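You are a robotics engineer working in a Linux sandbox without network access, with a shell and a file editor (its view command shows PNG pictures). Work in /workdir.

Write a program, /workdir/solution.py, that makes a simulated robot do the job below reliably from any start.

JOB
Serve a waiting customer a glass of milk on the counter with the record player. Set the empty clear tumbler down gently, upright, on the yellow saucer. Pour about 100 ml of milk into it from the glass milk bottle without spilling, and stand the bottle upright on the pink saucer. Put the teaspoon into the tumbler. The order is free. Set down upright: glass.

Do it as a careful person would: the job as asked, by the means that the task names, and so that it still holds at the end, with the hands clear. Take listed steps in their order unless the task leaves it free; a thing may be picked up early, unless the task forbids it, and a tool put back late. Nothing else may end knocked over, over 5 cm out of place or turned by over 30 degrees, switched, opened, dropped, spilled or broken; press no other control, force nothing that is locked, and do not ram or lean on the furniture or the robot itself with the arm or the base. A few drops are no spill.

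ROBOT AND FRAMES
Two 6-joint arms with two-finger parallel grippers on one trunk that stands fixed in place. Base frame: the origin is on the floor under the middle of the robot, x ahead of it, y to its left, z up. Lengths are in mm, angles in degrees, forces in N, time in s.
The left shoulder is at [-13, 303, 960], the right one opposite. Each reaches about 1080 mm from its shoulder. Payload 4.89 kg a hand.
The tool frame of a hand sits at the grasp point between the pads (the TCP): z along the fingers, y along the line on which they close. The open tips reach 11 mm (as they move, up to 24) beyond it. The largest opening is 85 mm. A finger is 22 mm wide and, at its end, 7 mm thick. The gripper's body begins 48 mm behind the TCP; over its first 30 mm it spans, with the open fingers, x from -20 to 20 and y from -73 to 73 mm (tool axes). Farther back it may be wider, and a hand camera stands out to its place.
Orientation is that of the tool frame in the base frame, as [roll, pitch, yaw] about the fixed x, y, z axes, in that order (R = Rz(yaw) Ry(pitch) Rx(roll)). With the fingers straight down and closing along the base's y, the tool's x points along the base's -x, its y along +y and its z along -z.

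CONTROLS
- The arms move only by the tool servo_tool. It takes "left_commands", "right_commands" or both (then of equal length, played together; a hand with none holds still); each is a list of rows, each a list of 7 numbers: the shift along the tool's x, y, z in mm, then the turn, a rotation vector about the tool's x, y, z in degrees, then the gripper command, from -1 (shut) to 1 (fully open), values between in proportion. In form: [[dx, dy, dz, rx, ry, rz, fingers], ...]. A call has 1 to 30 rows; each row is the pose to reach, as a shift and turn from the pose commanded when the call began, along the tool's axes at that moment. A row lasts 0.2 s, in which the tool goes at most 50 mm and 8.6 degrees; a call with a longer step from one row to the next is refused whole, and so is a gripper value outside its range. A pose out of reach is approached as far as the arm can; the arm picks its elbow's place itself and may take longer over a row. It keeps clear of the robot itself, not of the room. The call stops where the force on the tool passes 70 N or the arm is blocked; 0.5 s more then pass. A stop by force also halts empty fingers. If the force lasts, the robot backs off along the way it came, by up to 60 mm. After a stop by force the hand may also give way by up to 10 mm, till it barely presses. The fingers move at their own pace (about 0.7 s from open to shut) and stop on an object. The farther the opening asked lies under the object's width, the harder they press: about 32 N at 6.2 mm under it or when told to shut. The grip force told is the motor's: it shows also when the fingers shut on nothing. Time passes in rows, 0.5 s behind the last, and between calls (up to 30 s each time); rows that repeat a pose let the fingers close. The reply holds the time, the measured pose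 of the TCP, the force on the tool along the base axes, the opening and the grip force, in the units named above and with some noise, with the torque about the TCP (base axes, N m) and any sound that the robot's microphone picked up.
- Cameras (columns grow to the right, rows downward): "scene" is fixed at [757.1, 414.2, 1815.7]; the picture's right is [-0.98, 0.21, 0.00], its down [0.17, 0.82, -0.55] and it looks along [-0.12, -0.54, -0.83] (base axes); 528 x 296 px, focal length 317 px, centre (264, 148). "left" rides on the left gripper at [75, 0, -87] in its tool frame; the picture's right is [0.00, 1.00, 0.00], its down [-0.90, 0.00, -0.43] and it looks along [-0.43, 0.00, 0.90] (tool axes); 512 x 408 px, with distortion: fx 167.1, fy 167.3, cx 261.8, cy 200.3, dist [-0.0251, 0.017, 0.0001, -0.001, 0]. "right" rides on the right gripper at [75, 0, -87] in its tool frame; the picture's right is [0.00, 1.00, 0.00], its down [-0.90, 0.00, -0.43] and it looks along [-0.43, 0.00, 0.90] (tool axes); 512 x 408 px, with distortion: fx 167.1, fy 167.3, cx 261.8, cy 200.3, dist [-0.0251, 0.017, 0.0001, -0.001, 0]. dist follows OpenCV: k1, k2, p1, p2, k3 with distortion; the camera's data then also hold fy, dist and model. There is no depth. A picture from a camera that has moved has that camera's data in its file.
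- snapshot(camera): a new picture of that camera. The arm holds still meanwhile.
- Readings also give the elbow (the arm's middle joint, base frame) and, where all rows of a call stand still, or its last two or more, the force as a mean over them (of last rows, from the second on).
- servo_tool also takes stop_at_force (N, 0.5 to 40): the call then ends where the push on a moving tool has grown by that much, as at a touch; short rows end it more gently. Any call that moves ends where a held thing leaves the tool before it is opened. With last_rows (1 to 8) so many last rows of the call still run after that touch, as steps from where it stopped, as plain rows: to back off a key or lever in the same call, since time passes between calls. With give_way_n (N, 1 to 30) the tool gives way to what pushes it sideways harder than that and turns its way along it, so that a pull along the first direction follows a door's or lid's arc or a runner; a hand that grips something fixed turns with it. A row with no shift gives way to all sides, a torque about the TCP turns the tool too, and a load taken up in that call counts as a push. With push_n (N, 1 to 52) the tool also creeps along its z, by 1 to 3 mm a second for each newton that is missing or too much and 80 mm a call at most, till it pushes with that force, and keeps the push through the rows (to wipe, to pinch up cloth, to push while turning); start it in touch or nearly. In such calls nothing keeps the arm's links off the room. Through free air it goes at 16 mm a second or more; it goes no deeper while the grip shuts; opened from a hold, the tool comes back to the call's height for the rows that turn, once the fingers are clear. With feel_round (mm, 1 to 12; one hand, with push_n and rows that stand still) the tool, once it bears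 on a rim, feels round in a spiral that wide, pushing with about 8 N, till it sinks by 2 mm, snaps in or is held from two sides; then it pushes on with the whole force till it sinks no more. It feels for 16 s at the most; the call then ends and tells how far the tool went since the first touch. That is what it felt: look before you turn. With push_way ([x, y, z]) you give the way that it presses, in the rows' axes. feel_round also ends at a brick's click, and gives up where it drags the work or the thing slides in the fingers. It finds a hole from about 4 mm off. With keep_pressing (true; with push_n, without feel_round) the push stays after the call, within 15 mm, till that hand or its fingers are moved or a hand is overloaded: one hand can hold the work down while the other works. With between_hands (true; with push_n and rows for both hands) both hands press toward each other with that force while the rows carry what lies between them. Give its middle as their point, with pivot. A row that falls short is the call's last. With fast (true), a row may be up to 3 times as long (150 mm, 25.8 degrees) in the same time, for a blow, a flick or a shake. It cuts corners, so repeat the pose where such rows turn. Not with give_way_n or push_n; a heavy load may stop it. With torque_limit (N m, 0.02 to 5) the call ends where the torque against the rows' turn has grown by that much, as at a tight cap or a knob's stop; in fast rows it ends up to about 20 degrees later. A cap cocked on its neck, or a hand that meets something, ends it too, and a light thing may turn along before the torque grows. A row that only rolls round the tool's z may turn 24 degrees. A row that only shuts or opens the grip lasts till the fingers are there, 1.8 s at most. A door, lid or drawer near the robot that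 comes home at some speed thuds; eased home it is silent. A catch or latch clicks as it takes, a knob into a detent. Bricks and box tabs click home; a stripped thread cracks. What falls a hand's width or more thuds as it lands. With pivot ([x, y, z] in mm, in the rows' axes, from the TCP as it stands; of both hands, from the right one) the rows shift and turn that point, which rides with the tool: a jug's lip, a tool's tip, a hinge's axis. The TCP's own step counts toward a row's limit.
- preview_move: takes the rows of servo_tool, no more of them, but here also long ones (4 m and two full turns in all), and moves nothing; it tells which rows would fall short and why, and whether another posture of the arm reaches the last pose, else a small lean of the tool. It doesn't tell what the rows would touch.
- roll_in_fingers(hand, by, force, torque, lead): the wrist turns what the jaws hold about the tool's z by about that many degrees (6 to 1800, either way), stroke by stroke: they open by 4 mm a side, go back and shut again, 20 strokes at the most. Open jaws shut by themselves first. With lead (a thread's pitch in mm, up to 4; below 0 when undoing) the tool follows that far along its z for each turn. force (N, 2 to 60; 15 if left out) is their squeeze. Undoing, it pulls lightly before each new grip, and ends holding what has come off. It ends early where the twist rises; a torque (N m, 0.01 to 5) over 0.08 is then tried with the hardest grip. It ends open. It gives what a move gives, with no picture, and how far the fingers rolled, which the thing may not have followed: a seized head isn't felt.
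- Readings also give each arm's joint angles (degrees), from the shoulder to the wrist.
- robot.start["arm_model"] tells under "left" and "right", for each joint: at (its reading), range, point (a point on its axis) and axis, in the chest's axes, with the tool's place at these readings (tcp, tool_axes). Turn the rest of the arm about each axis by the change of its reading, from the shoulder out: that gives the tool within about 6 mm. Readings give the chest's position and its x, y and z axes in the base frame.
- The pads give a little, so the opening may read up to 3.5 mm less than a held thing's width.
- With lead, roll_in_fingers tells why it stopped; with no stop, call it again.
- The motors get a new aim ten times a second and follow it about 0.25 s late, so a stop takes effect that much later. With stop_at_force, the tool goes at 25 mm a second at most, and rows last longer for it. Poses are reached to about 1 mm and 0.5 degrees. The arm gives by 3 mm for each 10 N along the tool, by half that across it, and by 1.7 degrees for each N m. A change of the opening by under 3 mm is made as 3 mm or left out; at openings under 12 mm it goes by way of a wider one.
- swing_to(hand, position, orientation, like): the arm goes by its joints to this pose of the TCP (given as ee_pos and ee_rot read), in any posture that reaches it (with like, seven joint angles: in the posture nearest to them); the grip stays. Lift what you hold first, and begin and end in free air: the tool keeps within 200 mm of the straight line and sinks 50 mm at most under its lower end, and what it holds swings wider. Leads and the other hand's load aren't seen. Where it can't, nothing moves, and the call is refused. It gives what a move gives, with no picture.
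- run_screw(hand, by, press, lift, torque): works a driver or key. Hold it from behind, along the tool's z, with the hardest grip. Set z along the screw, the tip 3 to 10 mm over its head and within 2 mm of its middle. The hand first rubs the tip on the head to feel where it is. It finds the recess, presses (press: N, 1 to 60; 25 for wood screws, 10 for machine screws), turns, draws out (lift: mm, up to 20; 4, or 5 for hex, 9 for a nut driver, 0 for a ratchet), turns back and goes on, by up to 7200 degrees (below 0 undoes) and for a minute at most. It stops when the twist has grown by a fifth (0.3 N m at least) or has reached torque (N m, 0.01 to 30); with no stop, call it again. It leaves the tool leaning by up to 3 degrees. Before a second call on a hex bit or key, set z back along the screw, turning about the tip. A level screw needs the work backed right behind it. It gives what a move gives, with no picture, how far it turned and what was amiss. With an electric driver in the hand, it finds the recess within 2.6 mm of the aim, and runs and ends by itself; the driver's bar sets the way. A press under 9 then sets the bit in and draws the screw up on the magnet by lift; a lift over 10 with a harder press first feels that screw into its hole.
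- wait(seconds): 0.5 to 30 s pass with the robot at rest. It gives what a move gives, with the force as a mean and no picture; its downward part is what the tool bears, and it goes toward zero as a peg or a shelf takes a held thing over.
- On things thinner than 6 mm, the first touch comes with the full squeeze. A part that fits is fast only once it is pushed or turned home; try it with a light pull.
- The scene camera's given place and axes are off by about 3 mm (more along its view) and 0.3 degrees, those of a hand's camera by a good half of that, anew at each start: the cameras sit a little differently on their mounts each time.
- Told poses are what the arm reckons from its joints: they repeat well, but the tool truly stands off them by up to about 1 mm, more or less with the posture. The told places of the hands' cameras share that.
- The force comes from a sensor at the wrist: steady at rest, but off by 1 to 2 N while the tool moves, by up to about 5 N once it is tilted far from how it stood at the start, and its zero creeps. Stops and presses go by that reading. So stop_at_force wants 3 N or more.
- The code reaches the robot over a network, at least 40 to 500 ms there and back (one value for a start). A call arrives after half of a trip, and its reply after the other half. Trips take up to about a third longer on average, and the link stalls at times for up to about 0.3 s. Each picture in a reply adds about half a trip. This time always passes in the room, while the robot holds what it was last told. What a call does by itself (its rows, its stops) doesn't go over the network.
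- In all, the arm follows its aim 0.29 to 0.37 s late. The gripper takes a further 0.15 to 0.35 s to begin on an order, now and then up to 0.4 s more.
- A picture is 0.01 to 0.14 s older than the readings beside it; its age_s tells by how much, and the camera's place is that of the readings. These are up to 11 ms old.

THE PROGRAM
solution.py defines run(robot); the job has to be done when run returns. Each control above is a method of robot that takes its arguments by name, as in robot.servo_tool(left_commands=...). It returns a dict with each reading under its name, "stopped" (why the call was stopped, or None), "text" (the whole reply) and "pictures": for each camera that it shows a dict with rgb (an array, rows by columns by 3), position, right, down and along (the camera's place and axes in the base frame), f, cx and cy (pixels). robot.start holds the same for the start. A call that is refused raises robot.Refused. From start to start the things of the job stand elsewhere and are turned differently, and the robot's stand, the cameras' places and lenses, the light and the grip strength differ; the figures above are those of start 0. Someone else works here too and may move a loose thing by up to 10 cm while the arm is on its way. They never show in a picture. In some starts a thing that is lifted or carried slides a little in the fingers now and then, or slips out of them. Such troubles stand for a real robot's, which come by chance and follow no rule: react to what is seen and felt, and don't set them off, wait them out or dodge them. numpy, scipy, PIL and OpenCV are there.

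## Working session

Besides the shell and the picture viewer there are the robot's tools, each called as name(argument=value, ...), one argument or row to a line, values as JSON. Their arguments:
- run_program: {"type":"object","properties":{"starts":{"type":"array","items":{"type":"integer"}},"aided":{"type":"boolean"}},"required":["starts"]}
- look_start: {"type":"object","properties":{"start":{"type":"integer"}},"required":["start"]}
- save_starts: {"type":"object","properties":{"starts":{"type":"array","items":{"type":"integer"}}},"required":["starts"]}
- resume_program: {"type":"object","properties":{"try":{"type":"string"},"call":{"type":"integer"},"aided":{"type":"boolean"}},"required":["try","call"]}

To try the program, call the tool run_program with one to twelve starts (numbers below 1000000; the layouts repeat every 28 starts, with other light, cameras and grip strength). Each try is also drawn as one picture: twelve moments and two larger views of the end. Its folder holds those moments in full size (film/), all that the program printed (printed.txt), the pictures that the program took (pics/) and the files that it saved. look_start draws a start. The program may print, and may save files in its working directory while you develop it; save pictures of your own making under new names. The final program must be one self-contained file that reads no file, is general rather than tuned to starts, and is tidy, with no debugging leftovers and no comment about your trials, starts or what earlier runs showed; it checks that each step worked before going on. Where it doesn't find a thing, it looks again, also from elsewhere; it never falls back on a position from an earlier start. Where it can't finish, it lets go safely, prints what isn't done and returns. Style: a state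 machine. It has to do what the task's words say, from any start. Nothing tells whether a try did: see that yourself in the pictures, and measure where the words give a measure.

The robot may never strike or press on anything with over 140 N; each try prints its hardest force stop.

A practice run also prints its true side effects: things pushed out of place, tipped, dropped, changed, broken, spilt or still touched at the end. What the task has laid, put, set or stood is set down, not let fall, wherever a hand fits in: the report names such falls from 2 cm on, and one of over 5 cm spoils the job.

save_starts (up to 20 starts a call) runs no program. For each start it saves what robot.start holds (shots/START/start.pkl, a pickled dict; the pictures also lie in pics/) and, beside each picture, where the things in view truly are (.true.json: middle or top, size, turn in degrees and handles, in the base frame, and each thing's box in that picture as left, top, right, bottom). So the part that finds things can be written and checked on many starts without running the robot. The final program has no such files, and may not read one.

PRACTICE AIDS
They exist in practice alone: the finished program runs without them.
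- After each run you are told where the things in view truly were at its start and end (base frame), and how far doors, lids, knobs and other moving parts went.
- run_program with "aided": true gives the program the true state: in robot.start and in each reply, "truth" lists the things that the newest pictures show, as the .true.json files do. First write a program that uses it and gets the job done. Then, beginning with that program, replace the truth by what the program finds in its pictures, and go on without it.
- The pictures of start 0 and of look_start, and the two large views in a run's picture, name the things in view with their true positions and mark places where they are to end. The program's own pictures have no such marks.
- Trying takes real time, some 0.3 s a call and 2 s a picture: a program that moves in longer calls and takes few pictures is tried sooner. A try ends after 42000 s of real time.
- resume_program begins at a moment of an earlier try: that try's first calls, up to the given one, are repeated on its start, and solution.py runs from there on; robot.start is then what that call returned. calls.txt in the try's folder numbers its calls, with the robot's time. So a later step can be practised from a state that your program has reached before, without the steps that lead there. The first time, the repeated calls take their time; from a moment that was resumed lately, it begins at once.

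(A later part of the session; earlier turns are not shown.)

```bash
cd /workdir/dev; wc -l src/*.py; cat src/10_core.py src/15_things.py
```

```text
  503 src/10_core.py
  116 src/15_things.py
  314 src/20_see.py
  333 src/30_plan.py
   80 src/40_drive.py
  513 src/50_job.py
 1859 total
"""Serve a glass of milk: tumbler to the yellow saucer, pour, bottle to the pink saucer, spoon in.

Lengths are in mm, angles in degrees, forces in N. The right arm does the work and the
left one lends its camera. The job is a state machine; see Job at the end of the file.
"""
from collections import namedtuple
from functools import partial, wraps
from itertools import islice

import cv2
import numpy as np
from scipy.spatial.transform import Rotation

UP = np.array([0.0, 0.0, 1.0])
TOP = 900.0                      # height of the counter top


# ---------------------------------------------------------------- geometry

Pose = namedtuple("Pose", "p R")


def unit(v):
    v = np.asarray(v, float)
    return v / np.linalg.norm(v, axis=-1, keepdims=True)


def turn(axis, degrees):
    return Rotation.from_rotvec(unit(axis) * np.radians(degrees)).as_matrix()


def tipping(a, b):
    """The least turn that takes the unit vector a to b."""
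    return turn(np.cross(a, b) + 1e-9, np.degrees(np.arccos(np.clip(np.dot(a, b), -1, 1))))


def heading(degrees):
    return turn(UP, degrees)[:, 0]


def bearing(v):
    return float(np.degrees(np.arctan2(v[1], v[0])))


def at(xy, z):
    return np.array([xy[0], xy[1], z], float)


def apart(a, b):
    """Distance seen from above."""
    return float(np.hypot(a[0] - b[0], a[1] - b[1]))


def aim(yaw, pitch, roll=0.0):
    """Tool axes with the fingers along yaw and pitched down; at roll 0 the camera hangs below."""
    return turn(UP, yaw) @ turn([0, 1, 0], 90 + pitch) @ turn(UP, roll)


def shifted(pose, by):
    return Pose(pose.p + by, pose.R)


def backed(pose, by):
    """The pose drawn back along the fingers."""
    return Pose(pose.p - by * pose.R[:, 2], pose.R)


def between(a, b, step, swing):
    """Poses after a up to b, at most step mm and swing degrees from one another."""
    spin = Rotation.from_matrix(a.R.T @ b.R).as_rotvec()
    count = max(1, np.linalg.norm(b.p - a.p) / step, np.degrees(np.linalg.norm(spin)) / swing)
    shares = np.linspace(0, 1, int(np.ceil(count)) + 1)[1:]
    turns = Rotation.from_rotvec(shares[:, None] * spin).as_matrix()
    return [Pose(a.p + (b.p - a.p) * s, a.R @ R) for s, R in zip(shares, turns)]


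def along(stops, step, swing):
    return [pose for a, b in zip(stops, stops[1:]) for pose in between(a, b, step, swing)]


def ring(radius, count):
    angles = np.arange(count) * 2 * np.pi / count
    return radius * np.stack([np.cos(angles), np.sin(angles), np.zeros(count)], -1)


def grid(xs, ys, z):
    x, y = np.meshgrid(xs, ys, indexing="ij")
    return np.stack([x, y, np.full(x.shape, float(z))], -1)


def chain(start, end, radius, count):
    """Balls (x, y, z, radius) in a row."""
    return np.column_stack([np.linspace(start, end, count), np.full(count, float(radius))])


def free_lengths(eye, rays, balls):
    """How far each ray from a point runs before it passes through a ball."""
    offsets = balls[:, :3] - eye
    ahead = rays @ offsets.T
    hit = (ahead > 0) & ((offsets ** 2).sum(1) - ahead ** 2 < balls[:, 3] ** 2)
    return np.where(hit, ahead, 1e4).min(1)


def carry(balls, p, R):
    """Balls given in a frame, placed at one or many poses of that frame."""
    centres = np.einsum("...ij,kj->...ki", R, balls[:, :3]) + np.asarray(p)[..., None, :]
    radii = np.broadcast_to(balls[:, 3:], centres.shape[:-1] + (1,))
    return np.concatenate([centres, radii], -1)


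# ---------------------------------------------------------------- the arms

SHOULDER = {"right": np.array([60.0, -420.0, 960.0]), "left": np.array([60.0, 420.0, 960.0])}
INWARD = {"right": 1.0, "left": -1.0}
UPPER_ARM, FOREARM, WRIST_ASIDE, WRIST_LINK, TOOL = 425.0, 392.2, 133.8, 100.0, 242.1
JOINT_RANGES = np.array([[-168, 168], [-93, 110], [6, 160], [-63, 270], [-168, 168], [-172, 172]])
WRIST_UNDER, WRIST_OVER = 1, -1  # the two postures: which side of a level hand the wrist is on
FULL_OPENING = 85.0
CAMERA, CAMERA_AXIS = np.array([75.0, 0.0, -87.0]), unit([-0.43, 0.0, 0.9])     # in the tool frame


def solve_arm(hand, p, R, posture):
    """Joint angles for tool poses, whether the arm reaches them, and balls around its links."""
    side, base, z = INWARD[hand], SHOULDER[hand], R[..., 2]
    wrist = p - TOOL * z - base
    pan = np.arctan2(wrist[..., 1], wrist[..., 0]) - np.arcsin(np.clip(
        side * WRIST_ASIDE / np.hypot(wrist[..., 0], wrist[..., 1]), -1, 1))
    out = np.stack([np.cos(pan), np.sin(pan), np.zeros_like(pan)], -1)
    inward = side * np.cross(UP, out)

    def lean(angle):
        return np.sin(angle)[..., None] * out + np.cos(angle)[..., None] * UP

    def dot(a, b):
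        return (a * b).sum(-1)

    bend = posture * np.arccos(np.clip(dot(inward, z), -1, 1))
    link_angle = np.arctan2(posture * dot(z, out), posture * z[..., 2]) - np.pi / 2
    link = lean(link_angle)
    knee = wrist - WRIST_LINK * link
    far, high = dot(knee, out), knee[..., 2]
    elbow = np.arccos(np.clip((far ** 2 + high ** 2 - UPPER_ARM ** 2 - FOREARM ** 2)
                              / (2 * UPPER_ARM * FOREARM), -1, 1))
    lift = np.arctan2(far, high) - np.arctan2(FOREARM * np.sin(elbow),
                                              UPPER_ARM + FOREARM * np.cos(elbow))
    roll = side * np.arctan2(dot(np.cross(-link, R[..., 0]), z), dot(-link, R[..., 0]))
    joints = np.degrees(np.stack([side * pan, lift, elbow, lift + elbow - link_angle + np.pi / 2,
                                  bend, roll], -1))
    joints[..., 3] = (joints[..., 3] + 76) % 360 - 76
    reached = ((joints > JOINT_RANGES[:, 0]) & (joints < JOINT_RANGES[:, 1])).all(-1)
    reached &= np.abs(np.sin(bend)) > 0.35

    upper, lower = UPPER_ARM * lean(lift), FOREARM * lean(lift + elbow)
    parts = [(upper * s + 138 * inward, 60) for s in (0.4, 0.6, 0.8, 1.0)]
    parts += [(upper + s * inward, 64) for s in (0, 70)]
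    parts += [(upper + lower * s + 7 * inward, 44) for s in np.linspace(0.15, 1, 9)]
    parts += [(upper + lower + s * inward, 44) for s in (-25, 45, 90)]
    parts += [(knee + s * link, 44) for s in (-30, 10, 55)]
    balls = np.stack([np.concatenate([base + centre, np.full(pan.shape + (1,), float(radius))], -1)
                      for centre, radius in parts], -2)
    return joints, reached, balls


def finger_tips(opening):
    """How far the finger tips reach beyond the TCP; they advance on their links as they shut."""
    return np.sqrt(57.2 ** 2 - (opening / 2 - 5.5) ** 2) - 32.7


def hand_balls(opening):
    """Balls around the gripper, in the tool frame; the camera's two come last."""
    half, tip = opening / 2, finger_tips(opening)
    parts = [chain([0, 0, -282], [0, 0, -128], 42, 6), chain([0, -22, -100], [0, 22, -100], 26, 3),
             chain([0, -22, -68], [0, 22, -68], 20, 3), chain([-42, -8, -105], [-42, 8, -105], 20, 2)]
    for s in (-1, 1):
        parts += [chain([0, s * (42 + half / 5), tip - 92], [0, s * (half + 16), tip - 66], 16, 2),
                  chain([0, s * 28, -62], [0, s * (half + 6), tip - 48], 19, 2)]
        for x in (-6, 6):
            parts += [chain([x, s * (half + 23), tip - 52], [x, s * (half + 8), tip - 35], 9, 3),
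                      chain([x, s * (half + 3.5), tip - 24], [x, s * (half + 3.5), tip - 5], 5.5, 3)]
    return np.vstack(parts + [[[55, 0, -116, 12], [83, 0, -104, 23]]])


# ---------------------------------------------------------------- pictures

DIRECTIONS = 12


class View:
    """A picture with its camera, and how far each pixel sees before a known blocker."""

    def __init__(self, picture, blockers):
        self.rgb = np.asarray(picture["rgb"], np.float32)
        self.eye = np.array(picture["position"], float)
        self.axes = np.array([picture["right"], picture["down"], picture["along"]], float)
        self.focal = np.array([picture["f"], picture.get("fy", picture["f"])], float)
        self.centre = np.array([picture["cx"], picture["cy"]], float) - 0.5
        self.dist = np.array(picture.get("dist", np.zeros(5)), float)
        self.free = self.sight(blockers)
        self.cache = {}

    def rays(self, pixels):
        flat = ((np.reshape(pixels, (-1, 1, 2)) - self.centre) / self.focal).astype(float)
        flat = cv2.undistortPoints(flat, np.eye(3), self.dist)[:, 0]
        return unit(np.column_stack([flat, np.ones(len(flat))]) @ self.axes)

    def sight(self, blockers):
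        rows, columns = self.rgb.shape[:2]
        pixels = grid(np.arange(1.5, columns, 4), np.arange(1.5, rows, 4), 0)[..., :2]
        free = free_lengths(self.eye, self.rays(pixels), blockers).reshape(pixels.shape[:2])
        free = cv2.erode(free.T.astype(np.float32), np.ones((3, 3)))
        return cv2.resize(free, (columns, rows), interpolation=cv2.INTER_NEAREST)

    def project(self, points):
        """The pixels at which points appear, and which of the points are in plain sight."""
        x, y, z = np.tensordot(self.axes, points - self.eye, (1, -1)).astype(np.float32)
        distance, z = np.sqrt(x * x + y * y + z * z), np.maximum(z, 1e-3)
        x, y = np.clip(x / z, -3, 3), np.clip(y / z, -3, 3)
        k1, k2, p1, p2, k3, fx, fy, cx, cy = map(float, [*self.dist, *self.focal, *self.centre])
        r = x * x + y * y
        gain = 1 + r * (k1 + r * (k2 + r * k3)) + 2 * (p1 * y + p2 * x)
        pixels = np.stack([(x * gain + p2 * r) * fx + cx, (y * gain + p1 * r) * fy + cy], -1)
        return pixels, distance < sample(self.free, pixels, cv2.INTER_NEAREST)

    def read(self, image, points):
        """The image's values where the points appear, and which of them are in plain sight."""
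        pixels, visible = self.project(points)
        return sample(image, pixels), visible


def per_view(function):
    """Work out an image derived from a view only once."""
    @wraps(function)
    def cached(view):
        if function not in view.cache:
            view.cache[function] = function(view)
        return view.cache[function]
    return cached


def sample(image, pixels, way=cv2.INTER_LINEAR):
    flat = np.reshape(pixels, (-1, 2)).astype(np.float32)
    padded = np.pad(flat, ((0, -len(flat) % 1024), (0, 0))).reshape(-1, 1024, 2)
    values = cv2.remap(image, padded, None, way).reshape((-1,) + image.shape[2:])
    return values[:len(flat)].reshape(np.shape(pixels)[:-1] + image.shape[2:])


def blur(image, sigma):
    return cv2.GaussianBlur(image, (0, 0), sigma)


@per_view
def line_maps(view):
    """For each direction across a line, how much each pixel looks like lying on such a line."""
    shade = np.log(view.rgb.mean(2) + 25)
    x, y = np.meshgrid(np.arange(-6, 7), np.arange(-6, 7))
    maps = []
    for angle in np.arange(DIRECTIONS) * np.pi / DIRECTIONS:
        across = (x * np.cos(angle) + y * np.sin(angle)) / 1.1
        bell = np.exp(-across ** 2 / 2 - (y * np.cos(angle) - x * np.sin(angle)) ** 2 / 10)
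        ridge = bell * (across ** 2 - (bell * across ** 2).sum() / bell.sum())
        strength = np.hypot(*(cv2.filter2D(shade, -1, kernel / bell.sum())
                              for kernel in (ridge, 0.7 * bell * across)))
        maps.append(strength / (strength + 0.01 + blur(strength, 2.5)))
    clutter = blur(np.mean(maps, 0), 3)
    return np.vstack([line - clutter for line in maps])


@per_view
def blueness(view):
    """Shade hardly changes this. Glass, milk, steel and pink are bluer than the counter."""
    return np.log(blur(view.rgb, 0.9) + 12) @ np.float32([-0.6, -0.4, 1])


def slope_of(image):
    """The way in which an image's values grow, at about unit length on a clear edge."""
    slope = np.dstack(np.gradient(image)[::-1])
    size = np.linalg.norm(slope, axis=-1)
    return slope / (size + 0.004 + blur(size, 2.5))[..., None]


@per_view
def blue_slope(view):
    return slope_of(blueness(view))


@per_view
def milk_slope(view):
    """Milk is both bluer and brighter than what shows through the glass around it."""
    smooth = blur(cv2.medianBlur(view.rgb, 5), 0.8)
    return (slope_of(np.log(smooth + 12) @ np.float32([-0.5, 0, 1])) + blue_slope(view)) / 2


def trace(view, curves):
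    """The pixels of curves, the directions to their left, and which pixels are in sight."""
    pixels, visible = view.project(curves)
    steps = np.gradient(pixels, axis=1)
    return pixels, steps[..., ::-1] * [1, -1] / (np.linalg.norm(steps, axis=-1)[..., None] + 1e-6), visible


def lines(view, curves):
    """How well a line in the picture follows each curve."""
    pixels, across, visible = trace(view, curves)
    direction = np.round(np.arctan2(across[..., 1], across[..., 0]) / np.pi * DIRECTIONS) % DIRECTIONS
    pixels[..., 1] += direction * len(view.rgb)
    return (sample(line_maps(view), pixels) * visible).mean(1)


def bluer(view, curves):
    """How surely the picture is bluer to the left of each curve than to its right."""
    pixels, across, visible = trace(view, curves)
    return ((sample(blue_slope(view), pixels) * across).sum(-1) * visible).mean(1)


def climb(score, start, steps, rounds=4):
    """The nearby best of a score that rates many parameter sets at once; also that score."""
    stencil = (np.array(list(np.ndindex((3,) * len(start)))) - 1) * steps
    best = np.array(start, float)
    for scale in 0.5 ** np.arange(rounds):
        for _ in range(4):
            scores = score(best + scale * stencil)
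            best = best + scale * stencil[scores.argmax()]
            if scores.argmax() == len(stencil) // 2:
                break
    return best, scores.max()


def best_of(score, candidates, steps, tries=4):
    """Climb from the best few candidates that lie well apart; the best result and its score."""
    scores = np.concatenate([score(part) for part in np.array_split(candidates, len(candidates) // 4000 + 1)])
    results = []
    for _ in range(tries):
        start = candidates[scores.argmax()]
        results.append(climb(score, start, steps))
        scores[(np.abs(candidates - start) <= 4 * np.array(steps)).all(1)] = -np.inf
    return max(results, key=lambda result: result[1])


def combinations(*values):
    return np.stack(np.meshgrid(*values, indexing="ij"), -1).reshape(-1, len(values))


# Edges of the open gripper that its camera sees against a lighter ground: from, to, and outward.
GRIPPER_EDGES = np.array([[[7, 42.6, 9.9], [-7, 42.6, 9.9], [0, -1, 0]],
                          [[-10.4, 42.6, 5], [-10.4, 42.6, -21], [0, -1, 0]],
                          [[8.7, 43.6, 9.9], [8.7, 45.6, 9.9], [0, 0, 1]],
                          [[8.3, 9, -48], [8.3, 14, -48], [0, 0, 0.7]],
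                          [[17, 31.5, -47], [17, 21, -60], [0, -0.6, 0]]])


def camera_shift(view, pose):
    """How far a hand camera sits from its told place, in the tool frame, going by the open fingers."""
    shade = blur(np.log(view.rgb.mean(2) + 15), 0.8)
    edges = np.vstack([GRIPPER_EDGES, GRIPPER_EDGES * [1, -1, 1]])
    points = np.linspace(edges[:, 0], edges[:, 1], 10)

    def contrast(shifts):
        outside, inside = (view.read(shade, pose.p + (points + side * edges[:, 2] - shifts[:, None, None])
                                     @ pose.R.T)[0] for side in (1, -1))
        return np.clip(outside - inside, -0.2, 2).mean((1, 2)) - 0.001 * (shifts ** 2).sum(1)

    return best_of(contrast, combinations(*[np.arange(-6, 6.1, 1)] * 3), [0.5] * 3)[0]


# ---------------------------------------------------------------- the counter

# The counter's own frame: x from its front edge to the wall, y to the left of the tap's middle.
DEPTH, RIGHT_END = 615.0, -905.0
TAP = [410, 0]
PLAYER = [140, 490, -830, -410, TOP, 961]            # boxes: from and to in x, y and z
TRAY = [195, 375, -80, 80, TOP, 921]
FIXED_BOXES = np.array([
    PLAYER,
    [145, 182, -450, -420, TOP, 990],                # power switch
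    [115, 490, -830, -705, TOP, 1035],               # tone arm and speed dial
    [190, 378, -95, 95, TOP, 923],                   # drip tray with its feet
    [272, 415, -12, 12, 1095, 1168],                 # spout
    [350, DEPTH, 185, 350, TOP, 1080],               # ribbon machine
    [80, DEPTH, 225, 2000, TOP, 965],                # its table, and the things beyond
    [DEPTH - 25, 2000, -2000, 2000, 0, 3000],        # back wall with its rail
    [-150, 2000, -2000, RIGHT_END + 90, 1030, 1400],  # towel rail
    [-250, 2000, -2000, RIGHT_END, 0, 3000],         # side wall
    [335, 2000, -2000, 2000, 1355, 3000],            # shelf
], float)
FIXED_POSTS = np.array([                             # upright cylinders: x, y, radius, from and to in z
    [320, -580, 152, TOP, 977],                      # platter
    [*TAP, 35.5, TOP, 1202],                         # tap
    [325, 0, 16, 1150, 1300],                        # its handle
], float)
SLAB = np.array([[0, DEPTH, RIGHT_END, 2000, 0, TOP]], float)


def within(points, box, margin=0.0):
    x, y = points[..., 0], points[..., 1]
    return ((x > box[0] - margin) & (x < box[1] + margin)
            & (y > box[2] - margin) & (y < box[3] + margin))


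def box_gaps(balls, boxes):
    middles, halves = (boxes[:, ::2] + boxes[:, 1::2]) / 2, (boxes[:, 1::2] - boxes[:, ::2]) / 2
    over = np.abs(balls[..., None, :3] - middles) - halves
    gaps = np.linalg.norm(np.maximum(over, 0), axis=-1) + np.minimum(over.max(-1), 0)
    return gaps.min(-1) - balls[..., 3]


def post_gaps(balls, posts):
    aside = np.linalg.norm(balls[..., None, :2] - posts[:, :2], axis=-1) - posts[:, 2]
    over = np.maximum(balls[..., None, 2] - posts[:, 4], posts[:, 3] - balls[..., None, 2])
    gaps = np.hypot(np.maximum(aside, 0), np.maximum(over, 0)) + np.minimum(np.maximum(aside, over), 0)
    return gaps.min(-1) - balls[..., 3]


class Counter:
    """Where the counter stands in the base frame."""

    def __init__(self, x, y, yaw):
        self.origin, self.yaw, self.R = np.array([x, y, 0.0]), yaw, turn(UP, yaw)

    def to_base(self, points):
        return np.asarray(points, float) @ self.R.T + self.origin

    def to_own(self, points):
        return (np.asarray(points, float) - self.origin) @ self.R

    def gaps(self, balls):
        """Room between each ball and the furniture."""
        own = np.concatenate([self.to_own(balls[..., :3]), balls[..., 3:]], -1)
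        return np.minimum(box_gaps(own, np.vstack([FIXED_BOXES, SLAB])), post_gaps(own, FIXED_POSTS))

    def bare(self, points, margin):
        """Which points lie over open counter top, a margin from all that is fixed on it."""
        own = self.to_own(points)
        balls = np.concatenate([own[..., :2], np.broadcast_to([TOP + 5, 0], own[..., :2].shape)], -1)
        room = np.minimum(box_gaps(balls, FIXED_BOXES), post_gaps(balls, FIXED_POSTS))
        behind_player = within(own, [PLAYER[1], DEPTH, RIGHT_END, PLAYER[3]], margin)
        return (room > margin) & (own[..., 0] > margin) & ~behind_player

    def blockers(self):
        """Balls that stand for the tap in pictures."""
        return carry(np.vstack([chain([*TAP, 930], [*TAP, 1175], 41, 9),
                                chain([325, 0, 1160], [325, 0, 1290], 15, 8),
                                chain([285, 0, 1105], [290, 0, 1150], 14, 3),
                                chain([300, 0, 1152], [380, 0, 1152], 14, 5)]), self.origin, self.R)


@per_view
def yellowness(view):
    """+1 where the picture has the counter's yellow, -1 where it is as grey as most of the room."""
    lit = blueness(view)[view.rgb.mean(2) > 0.5 * view.rgb.mean()]
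    yellow, grey = np.percentile(lit, [8, 70])
    return np.clip(4 - 8 * (blueness(view) - yellow) / (grey - yellow), -1, 1).astype(np.float32)


def counter_pattern(step):
    """Levels of points on and about the counter, each with +1 (yellow), -1 (not so) or 0."""
    xs, ys = np.arange(-80 + step / 2, 540, step), np.arange(-800 + step / 2, 200, step)
    flat = grid(xs, ys, TOP)
    front = within(flat, [0, 80, -800, 200]) * 1.0 - within(flat, [-80, 0, -800, 200])
    beside = within(flat, [80, 540, -370, -80]) * 0.5 + within(flat, [195, 375, 80, 160]) * 0.5
    return [(flat, front + beside), (grid(xs, ys, TRAY[5]), within(flat, TRAY) * -1.5),
            (grid(xs, ys, PLAYER[5]), within(flat, PLAYER) * -0.5)]


def find_counter(views):
    """The counter's place, from its front edge, the record player and the drip tray; or None."""
    def seen(points):
        readings = [view.read(yellowness(view), points) for view in views]
        total = sum(np.where(visible, value, 0) for value, visible in readings)
        return (total / np.maximum(sum(visible for _, visible in readings), 1)).astype(np.float32)

    step, best = 20.0, (-np.inf,)
    pattern = counter_pattern(step)
    xs, ys = np.arange(200, 1500, step), np.arange(-1500, 1000, step)
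    for yaw in np.arange(-90, 90.1, 3):
        R = turn(UP, yaw)
        fit = sum(cv2.matchTemplate(seen(grid(xs, ys, points[0, 0, 2]) @ R.T),
                                    weights.astype(np.float32), cv2.TM_CCORR)
                  for points, weights in pattern)
        i, j = np.unravel_index(fit.argmax(), fit.shape)
        origin = R @ at([xs[i], ys[j]] - pattern[0][0][0, 0, :2], 0)
        best = max(best, (fit[i, j], origin[0], origin[1], yaw))
    if best[0] < 0.5 * sum(np.abs(weights).sum() for _, weights in pattern):
        return None
    return refine_counter(views, Counter(*best[1:]), 24, 3)


def refine_counter(views, counter, reach, swing):
    """The counter's place more exactly, from the edges of its front, the tray and the record player."""
    middle = np.array([200.0, -300.0, 0.0])
    tray = [[191, -77, 914], [369, -77, 914], [369, 79, 914], [191, 79, 914], [191, -77, 914]]
    curves = [np.linspace(a, b, 12)[1:-1] for a, b in zip(tray, tray[1:])]
    curves += [np.linspace([4, -800, 882], [4, 400, 882], 40), ring(149.5, 40) + [319.5, -581, 972],
               np.linspace([160, -410.5, 917], [470, -410.5, 917], 20)]

    def score(moves):
        turns = Rotation.from_rotvec(-np.radians(moves[:, 2:]) * UP).as_matrix()
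        placed = [counter.to_base((curve - middle) @ turns + middle + (moves * [1, 1, 0])[:, None])
                  for curve in curves]
        return sum(bluer(view, curve) * np.sqrt(curve.shape[1]) for view in views for curve in placed)

    offsets = np.linspace(-reach, reach, 13)
    (x, y, yaw), _ = best_of(score, combinations(offsets, offsets, np.linspace(-swing, swing, 9)),
                             [reach / 12, reach / 12, swing / 8])
    return Counter(*counter.to_base(middle + [x, y, 0] - turn(UP, yaw) @ middle)[:2], counter.yaw + yaw)


# ---------------------------------------------------------------- the things

# A thing is a Pose. Standing things have their origin under their axis; the spoon has it
# at the tip of the bowl, with z along the handle.
GLASS_HEIGHT, BOTTLE_HEIGHT, NECK_HEIGHT, SPOON_LENGTH = 90.5, 176.0, 160.0, 140.0
PROFILES = {"glass": [(0, 30.8), (GLASS_HEIGHT, 35.8)],              # (height, outer radius)
            "bottle": [(0, 40.0), (119.5, 40.0), (NECK_HEIGHT, 27.2), (BOTTLE_HEIGHT, 27.2)]}
GLASS_TAPER = 3.2                        # how far its wall leans out
FLOORS = {"glass": 6.0, "bottle": 5.0}
WALLS = {"glass": 2.0, "bottle": 2.5}
SAUCERS = ("yellow saucer", "pink saucer")
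SAUCER_WELL, SAUCER_RADIUS, SAUCER_HEIGHT = 35.0, 60.0, 14.0
PROFILES.update(dict.fromkeys(SAUCERS, [(0, SAUCER_WELL), (SAUCER_HEIGHT, SAUCER_RADIUS)]))
SEATS = {"glass": 5.0, "bottle": 7.0}    # how high a foot stands in a saucer
HOLDBACK_ML = 22.0                       # milk flows only while it stands a little over the lip
EBB_ML = 9.0                             # so much still runs out once the tipping stops

Load = namedtuple("Load", "name p R")    # a held thing's own frame, in the tool frame


def radius_of(name, heights):
    return np.interp(heights, *zip(*PROFILES[name]))


def standing(foot, axis=UP):
    return Pose(np.array(foot, float), tipping(UP, axis))


def lying(middle, yaw):
    """A spoon on the counter, its handle pointing along yaw."""
    return Pose(at(middle, TOP + 6) - SPOON_LENGTH / 2 * heading(yaw), aim(yaw, 0))


def lies(thing):
    return thing.R[2, 2] < 0.5


def middle_of(spoon):
    return spoon.p + SPOON_LENGTH / 2 * spoon.R[:, 2]


def resting(name, places, things):
    """Feet and axes of a round thing at some places; partly on a saucer's rim, it leans."""
    feet, axes = np.column_stack([places, np.full(len(places), TOP)]), np.tile(UP, (len(places), 1))
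    for saucer in (things[other] for other in SAUCERS if other in things and name not in SAUCERS):
        radius, seat, rim = radius_of(name, 0), SEATS[name], SAUCER_HEIGHT
        offsets = (feet - saucer.p) * [1, 1, 0] + 1e-6
        distances = np.linalg.norm(offsets, axis=1)
        knots = [5, *(SAUCER_RADIUS + np.array([-radius, -1, 1, radius - 2, radius]))]
        feet[:, 2] += np.interp(distances, knots, [seat, (seat + rim) / 2, rim, rim, rim / 2, 0])
        leans = np.interp(distances, knots, [0, (seat - rim) / 2, seat - rim, rim, rim / 2, 0]) / radius
        axes += leans[:, None] * unit(offsets)
    return feet, unit(axes)


def fallen(places):
    """Feet and axes of the glass on its side; a place is x and y of its middle, and where its mouth points."""
    axes = Rotation.from_rotvec(np.radians(places[:, 2:]) * UP).apply(aim(0, -GLASS_TAPER)[:, 2])
    middles = np.column_stack([places[:, :2], np.full(len(places), TOP + radius_of("glass", GLASS_HEIGHT / 2))])
    return middles - GLASS_HEIGHT / 2 * axes, axes


def holding(name, thing, pose):
    return Load(name, pose.R.T @ (thing.p - pose.p), pose.R.T @ thing.R)


def centred(load):
    """The load as it sits once the shutting fingers have drawn its axis between them."""
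    axis = unit(load.R[:, 2] * [1, 0, 1])
    reach = -load.p @ load.R[:, 2]
    return Load(load.name, (load.p + reach * load.R[:, 2]) * [1, 0, 1] - reach * axis,
                tipping(load.R[:, 2], axis) @ load.R)


def slid(load, moves):
    """Places and axes of a load after moves: along its axis, out of the jaws, and round the pads."""
    outward = np.cross(load.R[:, 2], [0, 1, 0])
    turns = Rotation.from_rotvec(np.radians(moves[:, 2:]) * [0, 1, 0])
    places = load.p - moves[:, :1] * load.R[:, 2] + moves[:, 1:2] * outward * np.sign(outward[2])
    return turns.apply(places), turns.as_matrix() @ load.R


def tool_for(load, thing):
    """The tool pose that puts the held thing at a given pose."""
    R = thing.R @ load.R.T
    return Pose(thing.p - R @ load.p, R)


def thing_at(load, pose):
    return Pose(pose.p + pose.R @ load.p, pose.R @ load.R)


def ml_up_to(name, levels):
    radii = radius_of(name, (levels + FLOORS[name]) / 2) - WALLS[name]
    return np.pi * radii ** 2 * (levels - FLOORS[name]) / 1000


def level_of(name, ml):
    levels = np.arange(FLOORS[name], PROFILES[name][1][0])
    return np.interp(ml, ml_up_to(name, levels), levels)


def kept_at(tilt):
    """How many ml stay in the bottle when it is tipped by so many degrees."""
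    heights = np.arange(FLOORS["bottle"] + 0.5, BOTTLE_HEIGHT)
    radii = radius_of("bottle", heights) - WALLS["bottle"]
    surface = np.clip((radii[-1] - (BOTTLE_HEIGHT - heights) / np.tan(np.radians(tilt))) / radii, -1, 1)
    areas = (np.arccos(surface) - surface * np.sqrt(1 - surface ** 2)) * radii ** 2
    return areas.sum() / 1000 + HOLDBACK_ML


def tilt_keeping(ml):
    tilts = np.arange(99.0, 40, -1)
    return float(np.interp(ml, [kept_at(tilt) for tilt in tilts], tilts))
```

```bash
cd /workdir/dev; cat src/30_plan.py
```

```text
# ---------------------------------------------------------------- planning

Grasp = namedtuple("Grasp", "pose posture opening standoff")
WANTED_ROOM = 22.0                       # routes keep this much room where they can
LEAST_ROOM = 4.0
SPOON_OPENING = 28.0
HOVER = {"glass": 30.0, "bottle": 42.0}  # how high over its place a load is looked at


def body_of(name):
    """Balls around a thing that can be carried, in its own frame."""
    if name == "spoon":
        return np.vstack([chain([0, 0, 15], [0, 0, 32], 15, 2), chain([0, 0, 55], [0, 0, 132], 8, 7)])
    (_, foot), (height, lip) = PROFILES[name][0], PROFILES[name][-1]
    heights = np.arange(foot, height - lip + 10, 18)
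    core = np.column_stack([0 * heights, 0 * heights, heights, radius_of(name, heights)])
    edges = np.vstack([ring(foot - 5, 10) + 6 * UP, ring(lip - 5, 10) + (height - 6) * UP])
    return np.vstack([core, np.column_stack([edges, np.full(len(edges), 6.0)])])


def posts_of(name, thing):
    """Upright cylinders around a thing where it stands or lies."""
    x, y, z = thing.p
    if lies(thing):
        spots, radius, height = ((18, 52, 86, 120), 20, 15) if name == "spoon" else ((22, 68), 44, 72)
        return [[*(thing.p + spot * thing.R[:, 2])[:2], radius, TOP, TOP + height] for spot in spots]
    if name == "spoon":
        return [[x, y, 60, z, z + SPOON_LENGTH]]
    if name in SAUCERS:
        return [[x, y, SAUCER_RADIUS, TOP, TOP + SAUCER_HEIGHT]]
    if name == "glass":
        return [[x, y, 36, z, z + GLASS_HEIGHT]]
    return [[x, y, 40, z, z + 128], [x, y, 35, z, z + 150], [x, y, 28, z, z + BOTTLE_HEIGHT]]


class Space:
    """The room that one arm has, with a given opening and load, among the furniture and things."""

    def __init__(self, counter, things, hand, posture, opening, load=None):
        self.counter, self.things, self.hand, self.posture = counter, things, hand, posture
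        self.opening, self.load = opening, load
        self.tool = hand_balls(opening)
        if load:
            self.tool = np.vstack([self.tool, carry(body_of(load.name), load.p, load.R)])
        posts = [post for name, thing in things.items() for post in posts_of(name, thing)]
        self.posts = np.array(posts + [[0, 0, 0, 0, 0]], float)

    def without(self, *names, load=None):
        """The same space with some things, which are about to be touched, left out."""
        things = {name: thing for name, thing in self.things.items() if name not in names}
        return Space(self.counter, things, self.hand, self.posture, self.opening, load)

    def room(self, poses):
        """The least gap at each pose; far below zero where the arm doesn't reach."""
        p, R = np.array([pose.p for pose in poses]), np.array([pose.R for pose in poses])
        _, reached, arm = solve_arm(self.hand, p, R, self.posture)
        room = np.full(len(poses), -1e3)
        if reached.any():
            balls = np.concatenate([arm[reached], carry(self.tool, p[reached], R[reached])], -2)
            room[reached] = np.minimum(self.counter.gaps(balls), post_gaps(balls, self.posts)).min(-1)
        return room

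    def least(self, *stops):
        """The least gap on straight ways through some poses."""
        return self.room([stops[0]] + along(stops, 15, 5)).min()

    def hidden(self, pose, glass):
        """The share of the glass that the hand's camera can't see from a pose."""
        points = np.vstack([ring(33, 8) + height * UP for height in (0, 40, GLASS_HEIGHT)])
        sights = (glass.p + points - pose.p) @ pose.R - CAMERA
        near = self.tool[np.linalg.norm(self.tool[:, :3] - CAMERA, axis=1) > 45]
        covered = free_lengths(CAMERA, unit(sights), near) < np.linalg.norm(sights, axis=1)
        return np.mean(covered | (unit(sights) @ CAMERA_AXIS < 0.6))

    def inward(self, pose):
        return unit((SHOULDER[self.hand] - pose.p) * [1, 1, 0])

    def route(self, start, goal):
        """The stops of a short way with enough room, without the start; None if there is none."""
        start_room, goal_room = np.maximum(self.room([start, goal]), -30)
        if goal_room < LEAST_ROOM - 2:
            return None

        def slack(a, b):
            poses = between(a, b, 15, 5)
            places = np.array([pose.p for pose in poses])
            needed = np.minimum(start_room + 0.1 * np.linalg.norm(places - start.p, axis=1),
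                                goal_room + 0.1 * np.linalg.norm(places - goal.p, axis=1))
            return (self.room(poses) - np.minimum(needed - 2, WANTED_ROOM)).min()

        def exits(pose):
            ways = [UP * 0] + [self.inward(pose) * d for d in (60, 150, 280)]
            ways += [-unit(pose.R[:, 2] * [1, 1, 0] + 1e-6) * d for d in (70, 150)]
            stops = [shifted(pose, way + UP * h) for way in ways for h in (0, 50, 110, 180)]
            return [(stop, slack(pose, stop) if i else 0.0) for i, stop in enumerate(stops)]

        def length(option):
            stops = [start, option[0][0], option[1][0], goal]
            return sum(np.linalg.norm(b.p - a.p) for a, b in zip(stops, stops[1:]))

        if slack(start, goal) >= 0:
            return [goal]
        best_slack, best = -0.6 * WANTED_ROOM, None
        arrivals = exits(goal)
        for (a, leaving), (b, arriving) in sorted(((a, b) for a in exits(start) for b in arrivals), key=length):
            if min(leaving, arriving) > best_slack:
                spare = min(leaving, arriving, slack(a, b))
                if spare > best_slack and self.least(a, b, goal) > min(start_room, LEAST_ROOM) - 2:
                    best_slack, best = spare, [a, b, goal]
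                if best_slack >= 0:
                    break
        return best


def ranked(options):
    """Of (room, cost, option) triples the options with enough room, the best first."""
    usable = [(min(room, WANTED_ROOM) - cost, i, option)
              for i, (room, cost, option) in enumerate(options) if room >= LEAST_ROOM]
    return [option for _, _, option in sorted(usable, reverse=True)]


def yaws_toward(point, step=5):
    """Tool yaws for reaching a point with the right arm, each with a cost for how awkward it is."""
    straight = bearing(point - SHOULDER["right"])
    return [(straight + off, abs(off + 8) / 12) for off in np.arange(-60, 61, step)]


def lifted(pose, by=28.0):
    """The pose raised, and drawn in a little so that a stretched arm can follow."""
    return shifted(pose, by * (UP + 0.3 * unit((SHOULDER["right"] - pose.p) * [1, 1, 0])))


def unwound(pose):
    """The hand, whose fingers point straight down, turned to the middle of the wrist's range."""
    roll = solve_arm("right", *pose, WRIST_UNDER)[0][5]
    return Pose(pose.p, turn(UP, roll) @ pose.R)


def turning_point(space, pose):
    """The hand with its fingers straight down, high over a pose or nearer in, where the wrist can turn."""
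    high = Pose(at(pose.p, max(pose.p[2], TOP + 225)), tipping(pose.R[:, 2], -UP) @ pose.R)
    return max((shifted(high, far * space.inward(high)) for far in (0, 60, 120, 200)),
               key=lambda option: min(space.least(option, unwound(option)), WANTED_ROOM))


def grasps_on(name, counter, things, posture, opening, standoff, choices, least, step=5):
    """Ranked grasps on a standing thing; choices are (pitch, height, short of the axis, cost)."""
    space = Space(counter, things, "right", posture, opening).without(name)
    foot, axis, options = things[name].p, things[name].R[:, 2], []
    for yaw, awkward in yaws_toward(foot, step):
        for pitch, height, short, cost in choices:
            R = aim(yaw, pitch, 0 if posture == WRIST_UNDER else 180)
            pose = Pose(foot + height * axis - short * heading(yaw), R)
            room = space.least(backed(pose, standoff), pose, lifted(pose))
            if room >= least:
                options.append((room, awkward + cost, Grasp(pose, posture, opening, standoff)))
    return ranked(options)


def fallen_glass_grasps(counter, things, least):
    """Ranked grasps from above that slant toward the foot, so that the glass can be stood up."""
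    glass, options = things["glass"], []
    space = Space(counter, things, "right", WRIST_UNDER, FULL_OPENING).without("glass")
    for slant, twist in combinations([24, 30, 37, 45], [0, -6, 6, -12, 12]):
        pose = Pose(glass.p + 68 * glass.R[:, 2], aim(bearing(glass.R[:, 2]) + twist, 90 + slant))
        room = min(space.least(turning_point(space, pose), backed(pose, 80)),
                   space.least(backed(pose, 80), pose, lifted(pose)))
        if room >= least:
            options.append((room, abs(twist) / 2 + abs(slant - 37) / 4,
                            Grasp(pose, WRIST_UNDER, FULL_OPENING, 80)))
    return ranked(options)


def glass_grasps(counter, things, least=LEAST_ROOM):
    if lies(things["glass"]):
        return fallen_glass_grasps(counter, things, least)
    choices = [(pitch, 71, 0, abs(pitch - 50) / 10) for pitch in (35, 43, 50, 60, 72)]
    return grasps_on("glass", counter, things, WRIST_UNDER, FULL_OPENING, 80, choices, least)


def body_grasps(counter, things, least=LEAST_ROOM):
    """Level grasps round the bottle's body, fit for pouring."""
    choices = [(10, 88, 3, 0), (0, 88, 2, 1), (0, 100, 2, 2), (10, 100, 3, 1), (18, 102, 4, 3)]
    return grasps_on("bottle", counter, things, WRIST_OVER, FULL_OPENING, 70, choices, least)


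def neck_grasps(counter, things):
    """Grasps by the neck, which reach farther and over other things, fit only for carrying."""
    choices = [(pitch, NECK_HEIGHT + (11 + short * np.sin(np.radians(pitch))) / np.cos(np.radians(pitch)),
                short, (abs(pitch - 30) + short ** 2) / 10) for pitch in (15, 21, 30, 40) for short in (-2, 2, 6, 10)]
    return (grasps_on("bottle", counter, things, WRIST_UNDER, 74.0, 60, choices[::4], WANTED_ROOM / 2)
            or grasps_on("bottle", counter, things, WRIST_UNDER, 63.0, 60, choices, LEAST_ROOM, 1.5))


def spoon_grasps(counter, things):
    """Ranked grasps from above near the handle's end, with the bowl on the camera's side."""
    spoon, options = things["spoon"], []
    under = [saucer for saucer in SAUCERS if apart(things[saucer].p, middle_of(spoon)) < SAUCER_RADIUS]
    space = Space(counter, things, "right", WRIST_UNDER, SPOON_OPENING).without("spoon", *under)
    for from_end in (26, 20, 32):
        place = at(spoon.p + (SPOON_LENGTH - from_end) * spoon.R[:, 2], TOP + finger_tips(SPOON_OPENING))
        for twist in (0, -5, 5, -10, 10, -15, 15):
            pose = Pose(place, aim(bearing(spoon.R[:, 2]) + twist, 90))
            room = space.least(backed(pose, 80), backed(pose, 12))
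            options.append((room, abs(twist) / 2 + abs(from_end - 26) / 2,
                            Grasp(pose, WRIST_UNDER, SPOON_OPENING, 80)))
    return ranked(options)


def upright_at(load, pose, foot):
    """The tool pose, facing as pose does, that stands the load upright with its foot at a point."""
    held = thing_at(load, pose)
    return tool_for(load, Pose(foot, tipping(held.R[:, 2], UP) @ held.R))


def set_downs(space, pose, foot):
    """Ranked tool poses that stand the load upright with its foot at a point."""
    load, options = space.load, []
    start = upright_at(load, pose, foot)
    under = [saucer for saucer in SAUCERS if apart(space.things[saucer].p, foot) < SAUCER_RADIUS]
    empty = Space(space.counter, space.things, "right", space.posture, FULL_OPENING)
    laden = space.without(*under, load=load)
    for yaw, awkward in yaws_toward(foot):
        goal = upright_at(load, Pose(foot, turn(UP, yaw - bearing(start.R[:, 2])) @ start.R), foot)
        room = min(empty.least(backed(goal, 80), goal),
                   laden.least(shifted(goal, HOVER[load.name] * UP)))
        options.append((room, awkward, goal))
    return ranked(options)


def free_places(space):
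    """Places on the counter where a thing can stand, within easy reach and clear of all else."""
    places = search_area(space.counter, None, 40).reshape(-1, 3)
    balls = np.column_stack([places + 5 * UP, np.full(len(places), 60.0)])
    handy = space.counter.to_own(places)[:, 0] < 390
    return list(places[handy & space.counter.bare(places, 70) & (post_gaps(balls, space.posts) > 0)])


Pour = namedtuple("Pour", "yaw side")    # the way the fingers point; +1 tips to their left, -1 right
POUR_TILTS = np.arange(0, 101, 5.0)


def pour_pose(load, glass, pour, tilt):
    """The tool pose with the bottle tilted, its lip over the glass and its neck clear of the rim."""
    way = heading(pour.yaw + 90 * pour.side)
    forward = unit(load.R[2] * [1, 1, 0])
    upright = turn(UP, pour.yaw - bearing(forward))
    R = turn(np.cross(UP, way), tilt) @ upright
    lip = BOTTLE_HEIGHT * UP + radius_of("bottle", BOTTLE_HEIGHT) * (upright.T @ way)
    short = np.interp(tilt, [0, 35, 60, 70], [70, 34, 5, -6])
    above = np.interp(tilt, [0, 35, 60, 70, 80, 90], [130, 104, 55, 33, 22, 15])
    return tool_for(load, Pose(glass.p + (GLASS_HEIGHT + above) * UP - short * way - R @ lip, R))


def pours(space, glass):
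    """Ranked ways to tip the held bottle over the glass."""
    others, arm_only = space.without("glass", load=space.load), space.without()
    options = []
    for yaw, awkward in yaws_toward(glass.p):
        for side in (1, -1):
            poses = [pour_pose(space.load, glass, Pour(yaw, side), tilt) for tilt in POUR_TILTS]
            room = min(others.room(poses).min(), arm_only.room(poses).min())
            options.append((room, awkward + (side < 0), Pour(yaw, side)))
    return ranked(options)


def level_viewpoints(space, glass, pour, most_hidden):
    """Ranked poses with the bottle upright, from which the camera sees the glass beside it."""
    upright, options = pour_pose(space.load, glass, pour, 0), []
    for back, aside, rise in combinations([100, 130, 160, 70], [80, 60, 40], [-10, 10, 40, 70]):
        pose = shifted(upright, rise * UP - back * heading(pour.yaw) - aside * heading(pour.yaw + 90 * pour.side))
        hidden = space.hidden(pose, glass)
        if hidden <= most_hidden:
            options.append((space.least(pose, upright), (rise + abs(back - 100) - aside) / 12 + 50 * hidden, pose))
    return ranked(options)


def pour_plans(space, glass):
    """Ways to pour, each with a viewpoint; those with a clear view of the glass come first."""
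    ways = pours(space, glass)
    return ((pour, pose) for most_hidden in (0.1, 1.0) for pour in ways
            for pose in level_viewpoints(space, glass, pour, most_hidden)[:2])


SPOON_DROP = 115.0                       # the spoon is lowered into the glass from this high


def over_glass(load, glass, goal):
    """The pose from which the spoon is lowered to a goal: its tip is over the middle of the glass."""
    return shifted(goal, at(glass.p - thing_at(load, goal).p, SPOON_DROP))


def spoon_insertions(space, glass):
    """Ranked tool poses that stand the held spoon, leaning a little, on the bottom of the glass."""
    options = []
    empty = Space(space.counter, space.things, "right", space.posture, 30.0)
    for yaw, awkward in yaws_toward(glass.p):
        for pitch in (20, 25, 30, 45, 60):
            R = aim(yaw, pitch)
            handle = R @ space.load.R[:, 2]
            if handle[2] > np.cos(np.radians(33)):
                goal = Pose(glass.p + at(-30 * handle, FLOORS["glass"]) - R @ space.load.p, R)
                room = empty.least(backed(goal, 60), goal, over_glass(space.load, glass, goal))
                options.append((room + 6, awkward + abs(pitch - 22) / 3, goal))
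    return ranked(options)


def spoon_viewpoints(space, glass, goal):
    """Ranked poses short of an insertion, from which the camera sees the glass beside the spoon."""
    forward, over, options = unit(goal.R[:, 2] * [1, 1, 0]), over_glass(space.load, glass, goal), []
    for back, aside, rise in combinations([70, 100, 40], [55, -55, 75, -75], [50, 80, SPOON_DROP]):
        pose = shifted(goal, rise * UP - back * forward + aside * np.cross(UP, forward))
        cost = (rise + abs(back - 70) + abs(aside)) / 12 + 50 * space.hidden(pose, glass)
        options.append((space.least(pose, Pose(at(pose.p, over.p[2]), goal.R), over), cost, pose))
    return ranked(options)


def free_air(counter, posture):
    """A pose well clear of the furniture, where the right wrist may change its posture."""
    yaw = bearing(counter.to_base([*TAP, 0]) - SHOULDER["right"])
    R = aim(yaw - 20, 40) if posture == WRIST_UNDER else aim(yaw - 20, 15, 180)
    wrist = SHOULDER["right"] + 370 * heading(yaw - 8) + (350 if posture == WRIST_UNDER else 290) * UP
    return Pose(wrist + TOOL * R[:, 2], R)


def survey_poses(counter, attempt):
    """Poses above all loose things from which the right camera sees the free part of the counter."""
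    offset = [[0, 0, 0], [-45, -50, -10], [-25, 45, 15]][attempt % 3]
    return [Pose(counter.to_base(np.add([x, y, z], offset)), aim(counter.yaw + yaw, pitch))
            for x, y, z, yaw, pitch in [(60, -400, 1190, 10, 68), (265, -330, 1160, 12, 55),
                                        (255, -150, 1160, -5, 55), (70, -90, 1190, 15, 68)]]
```

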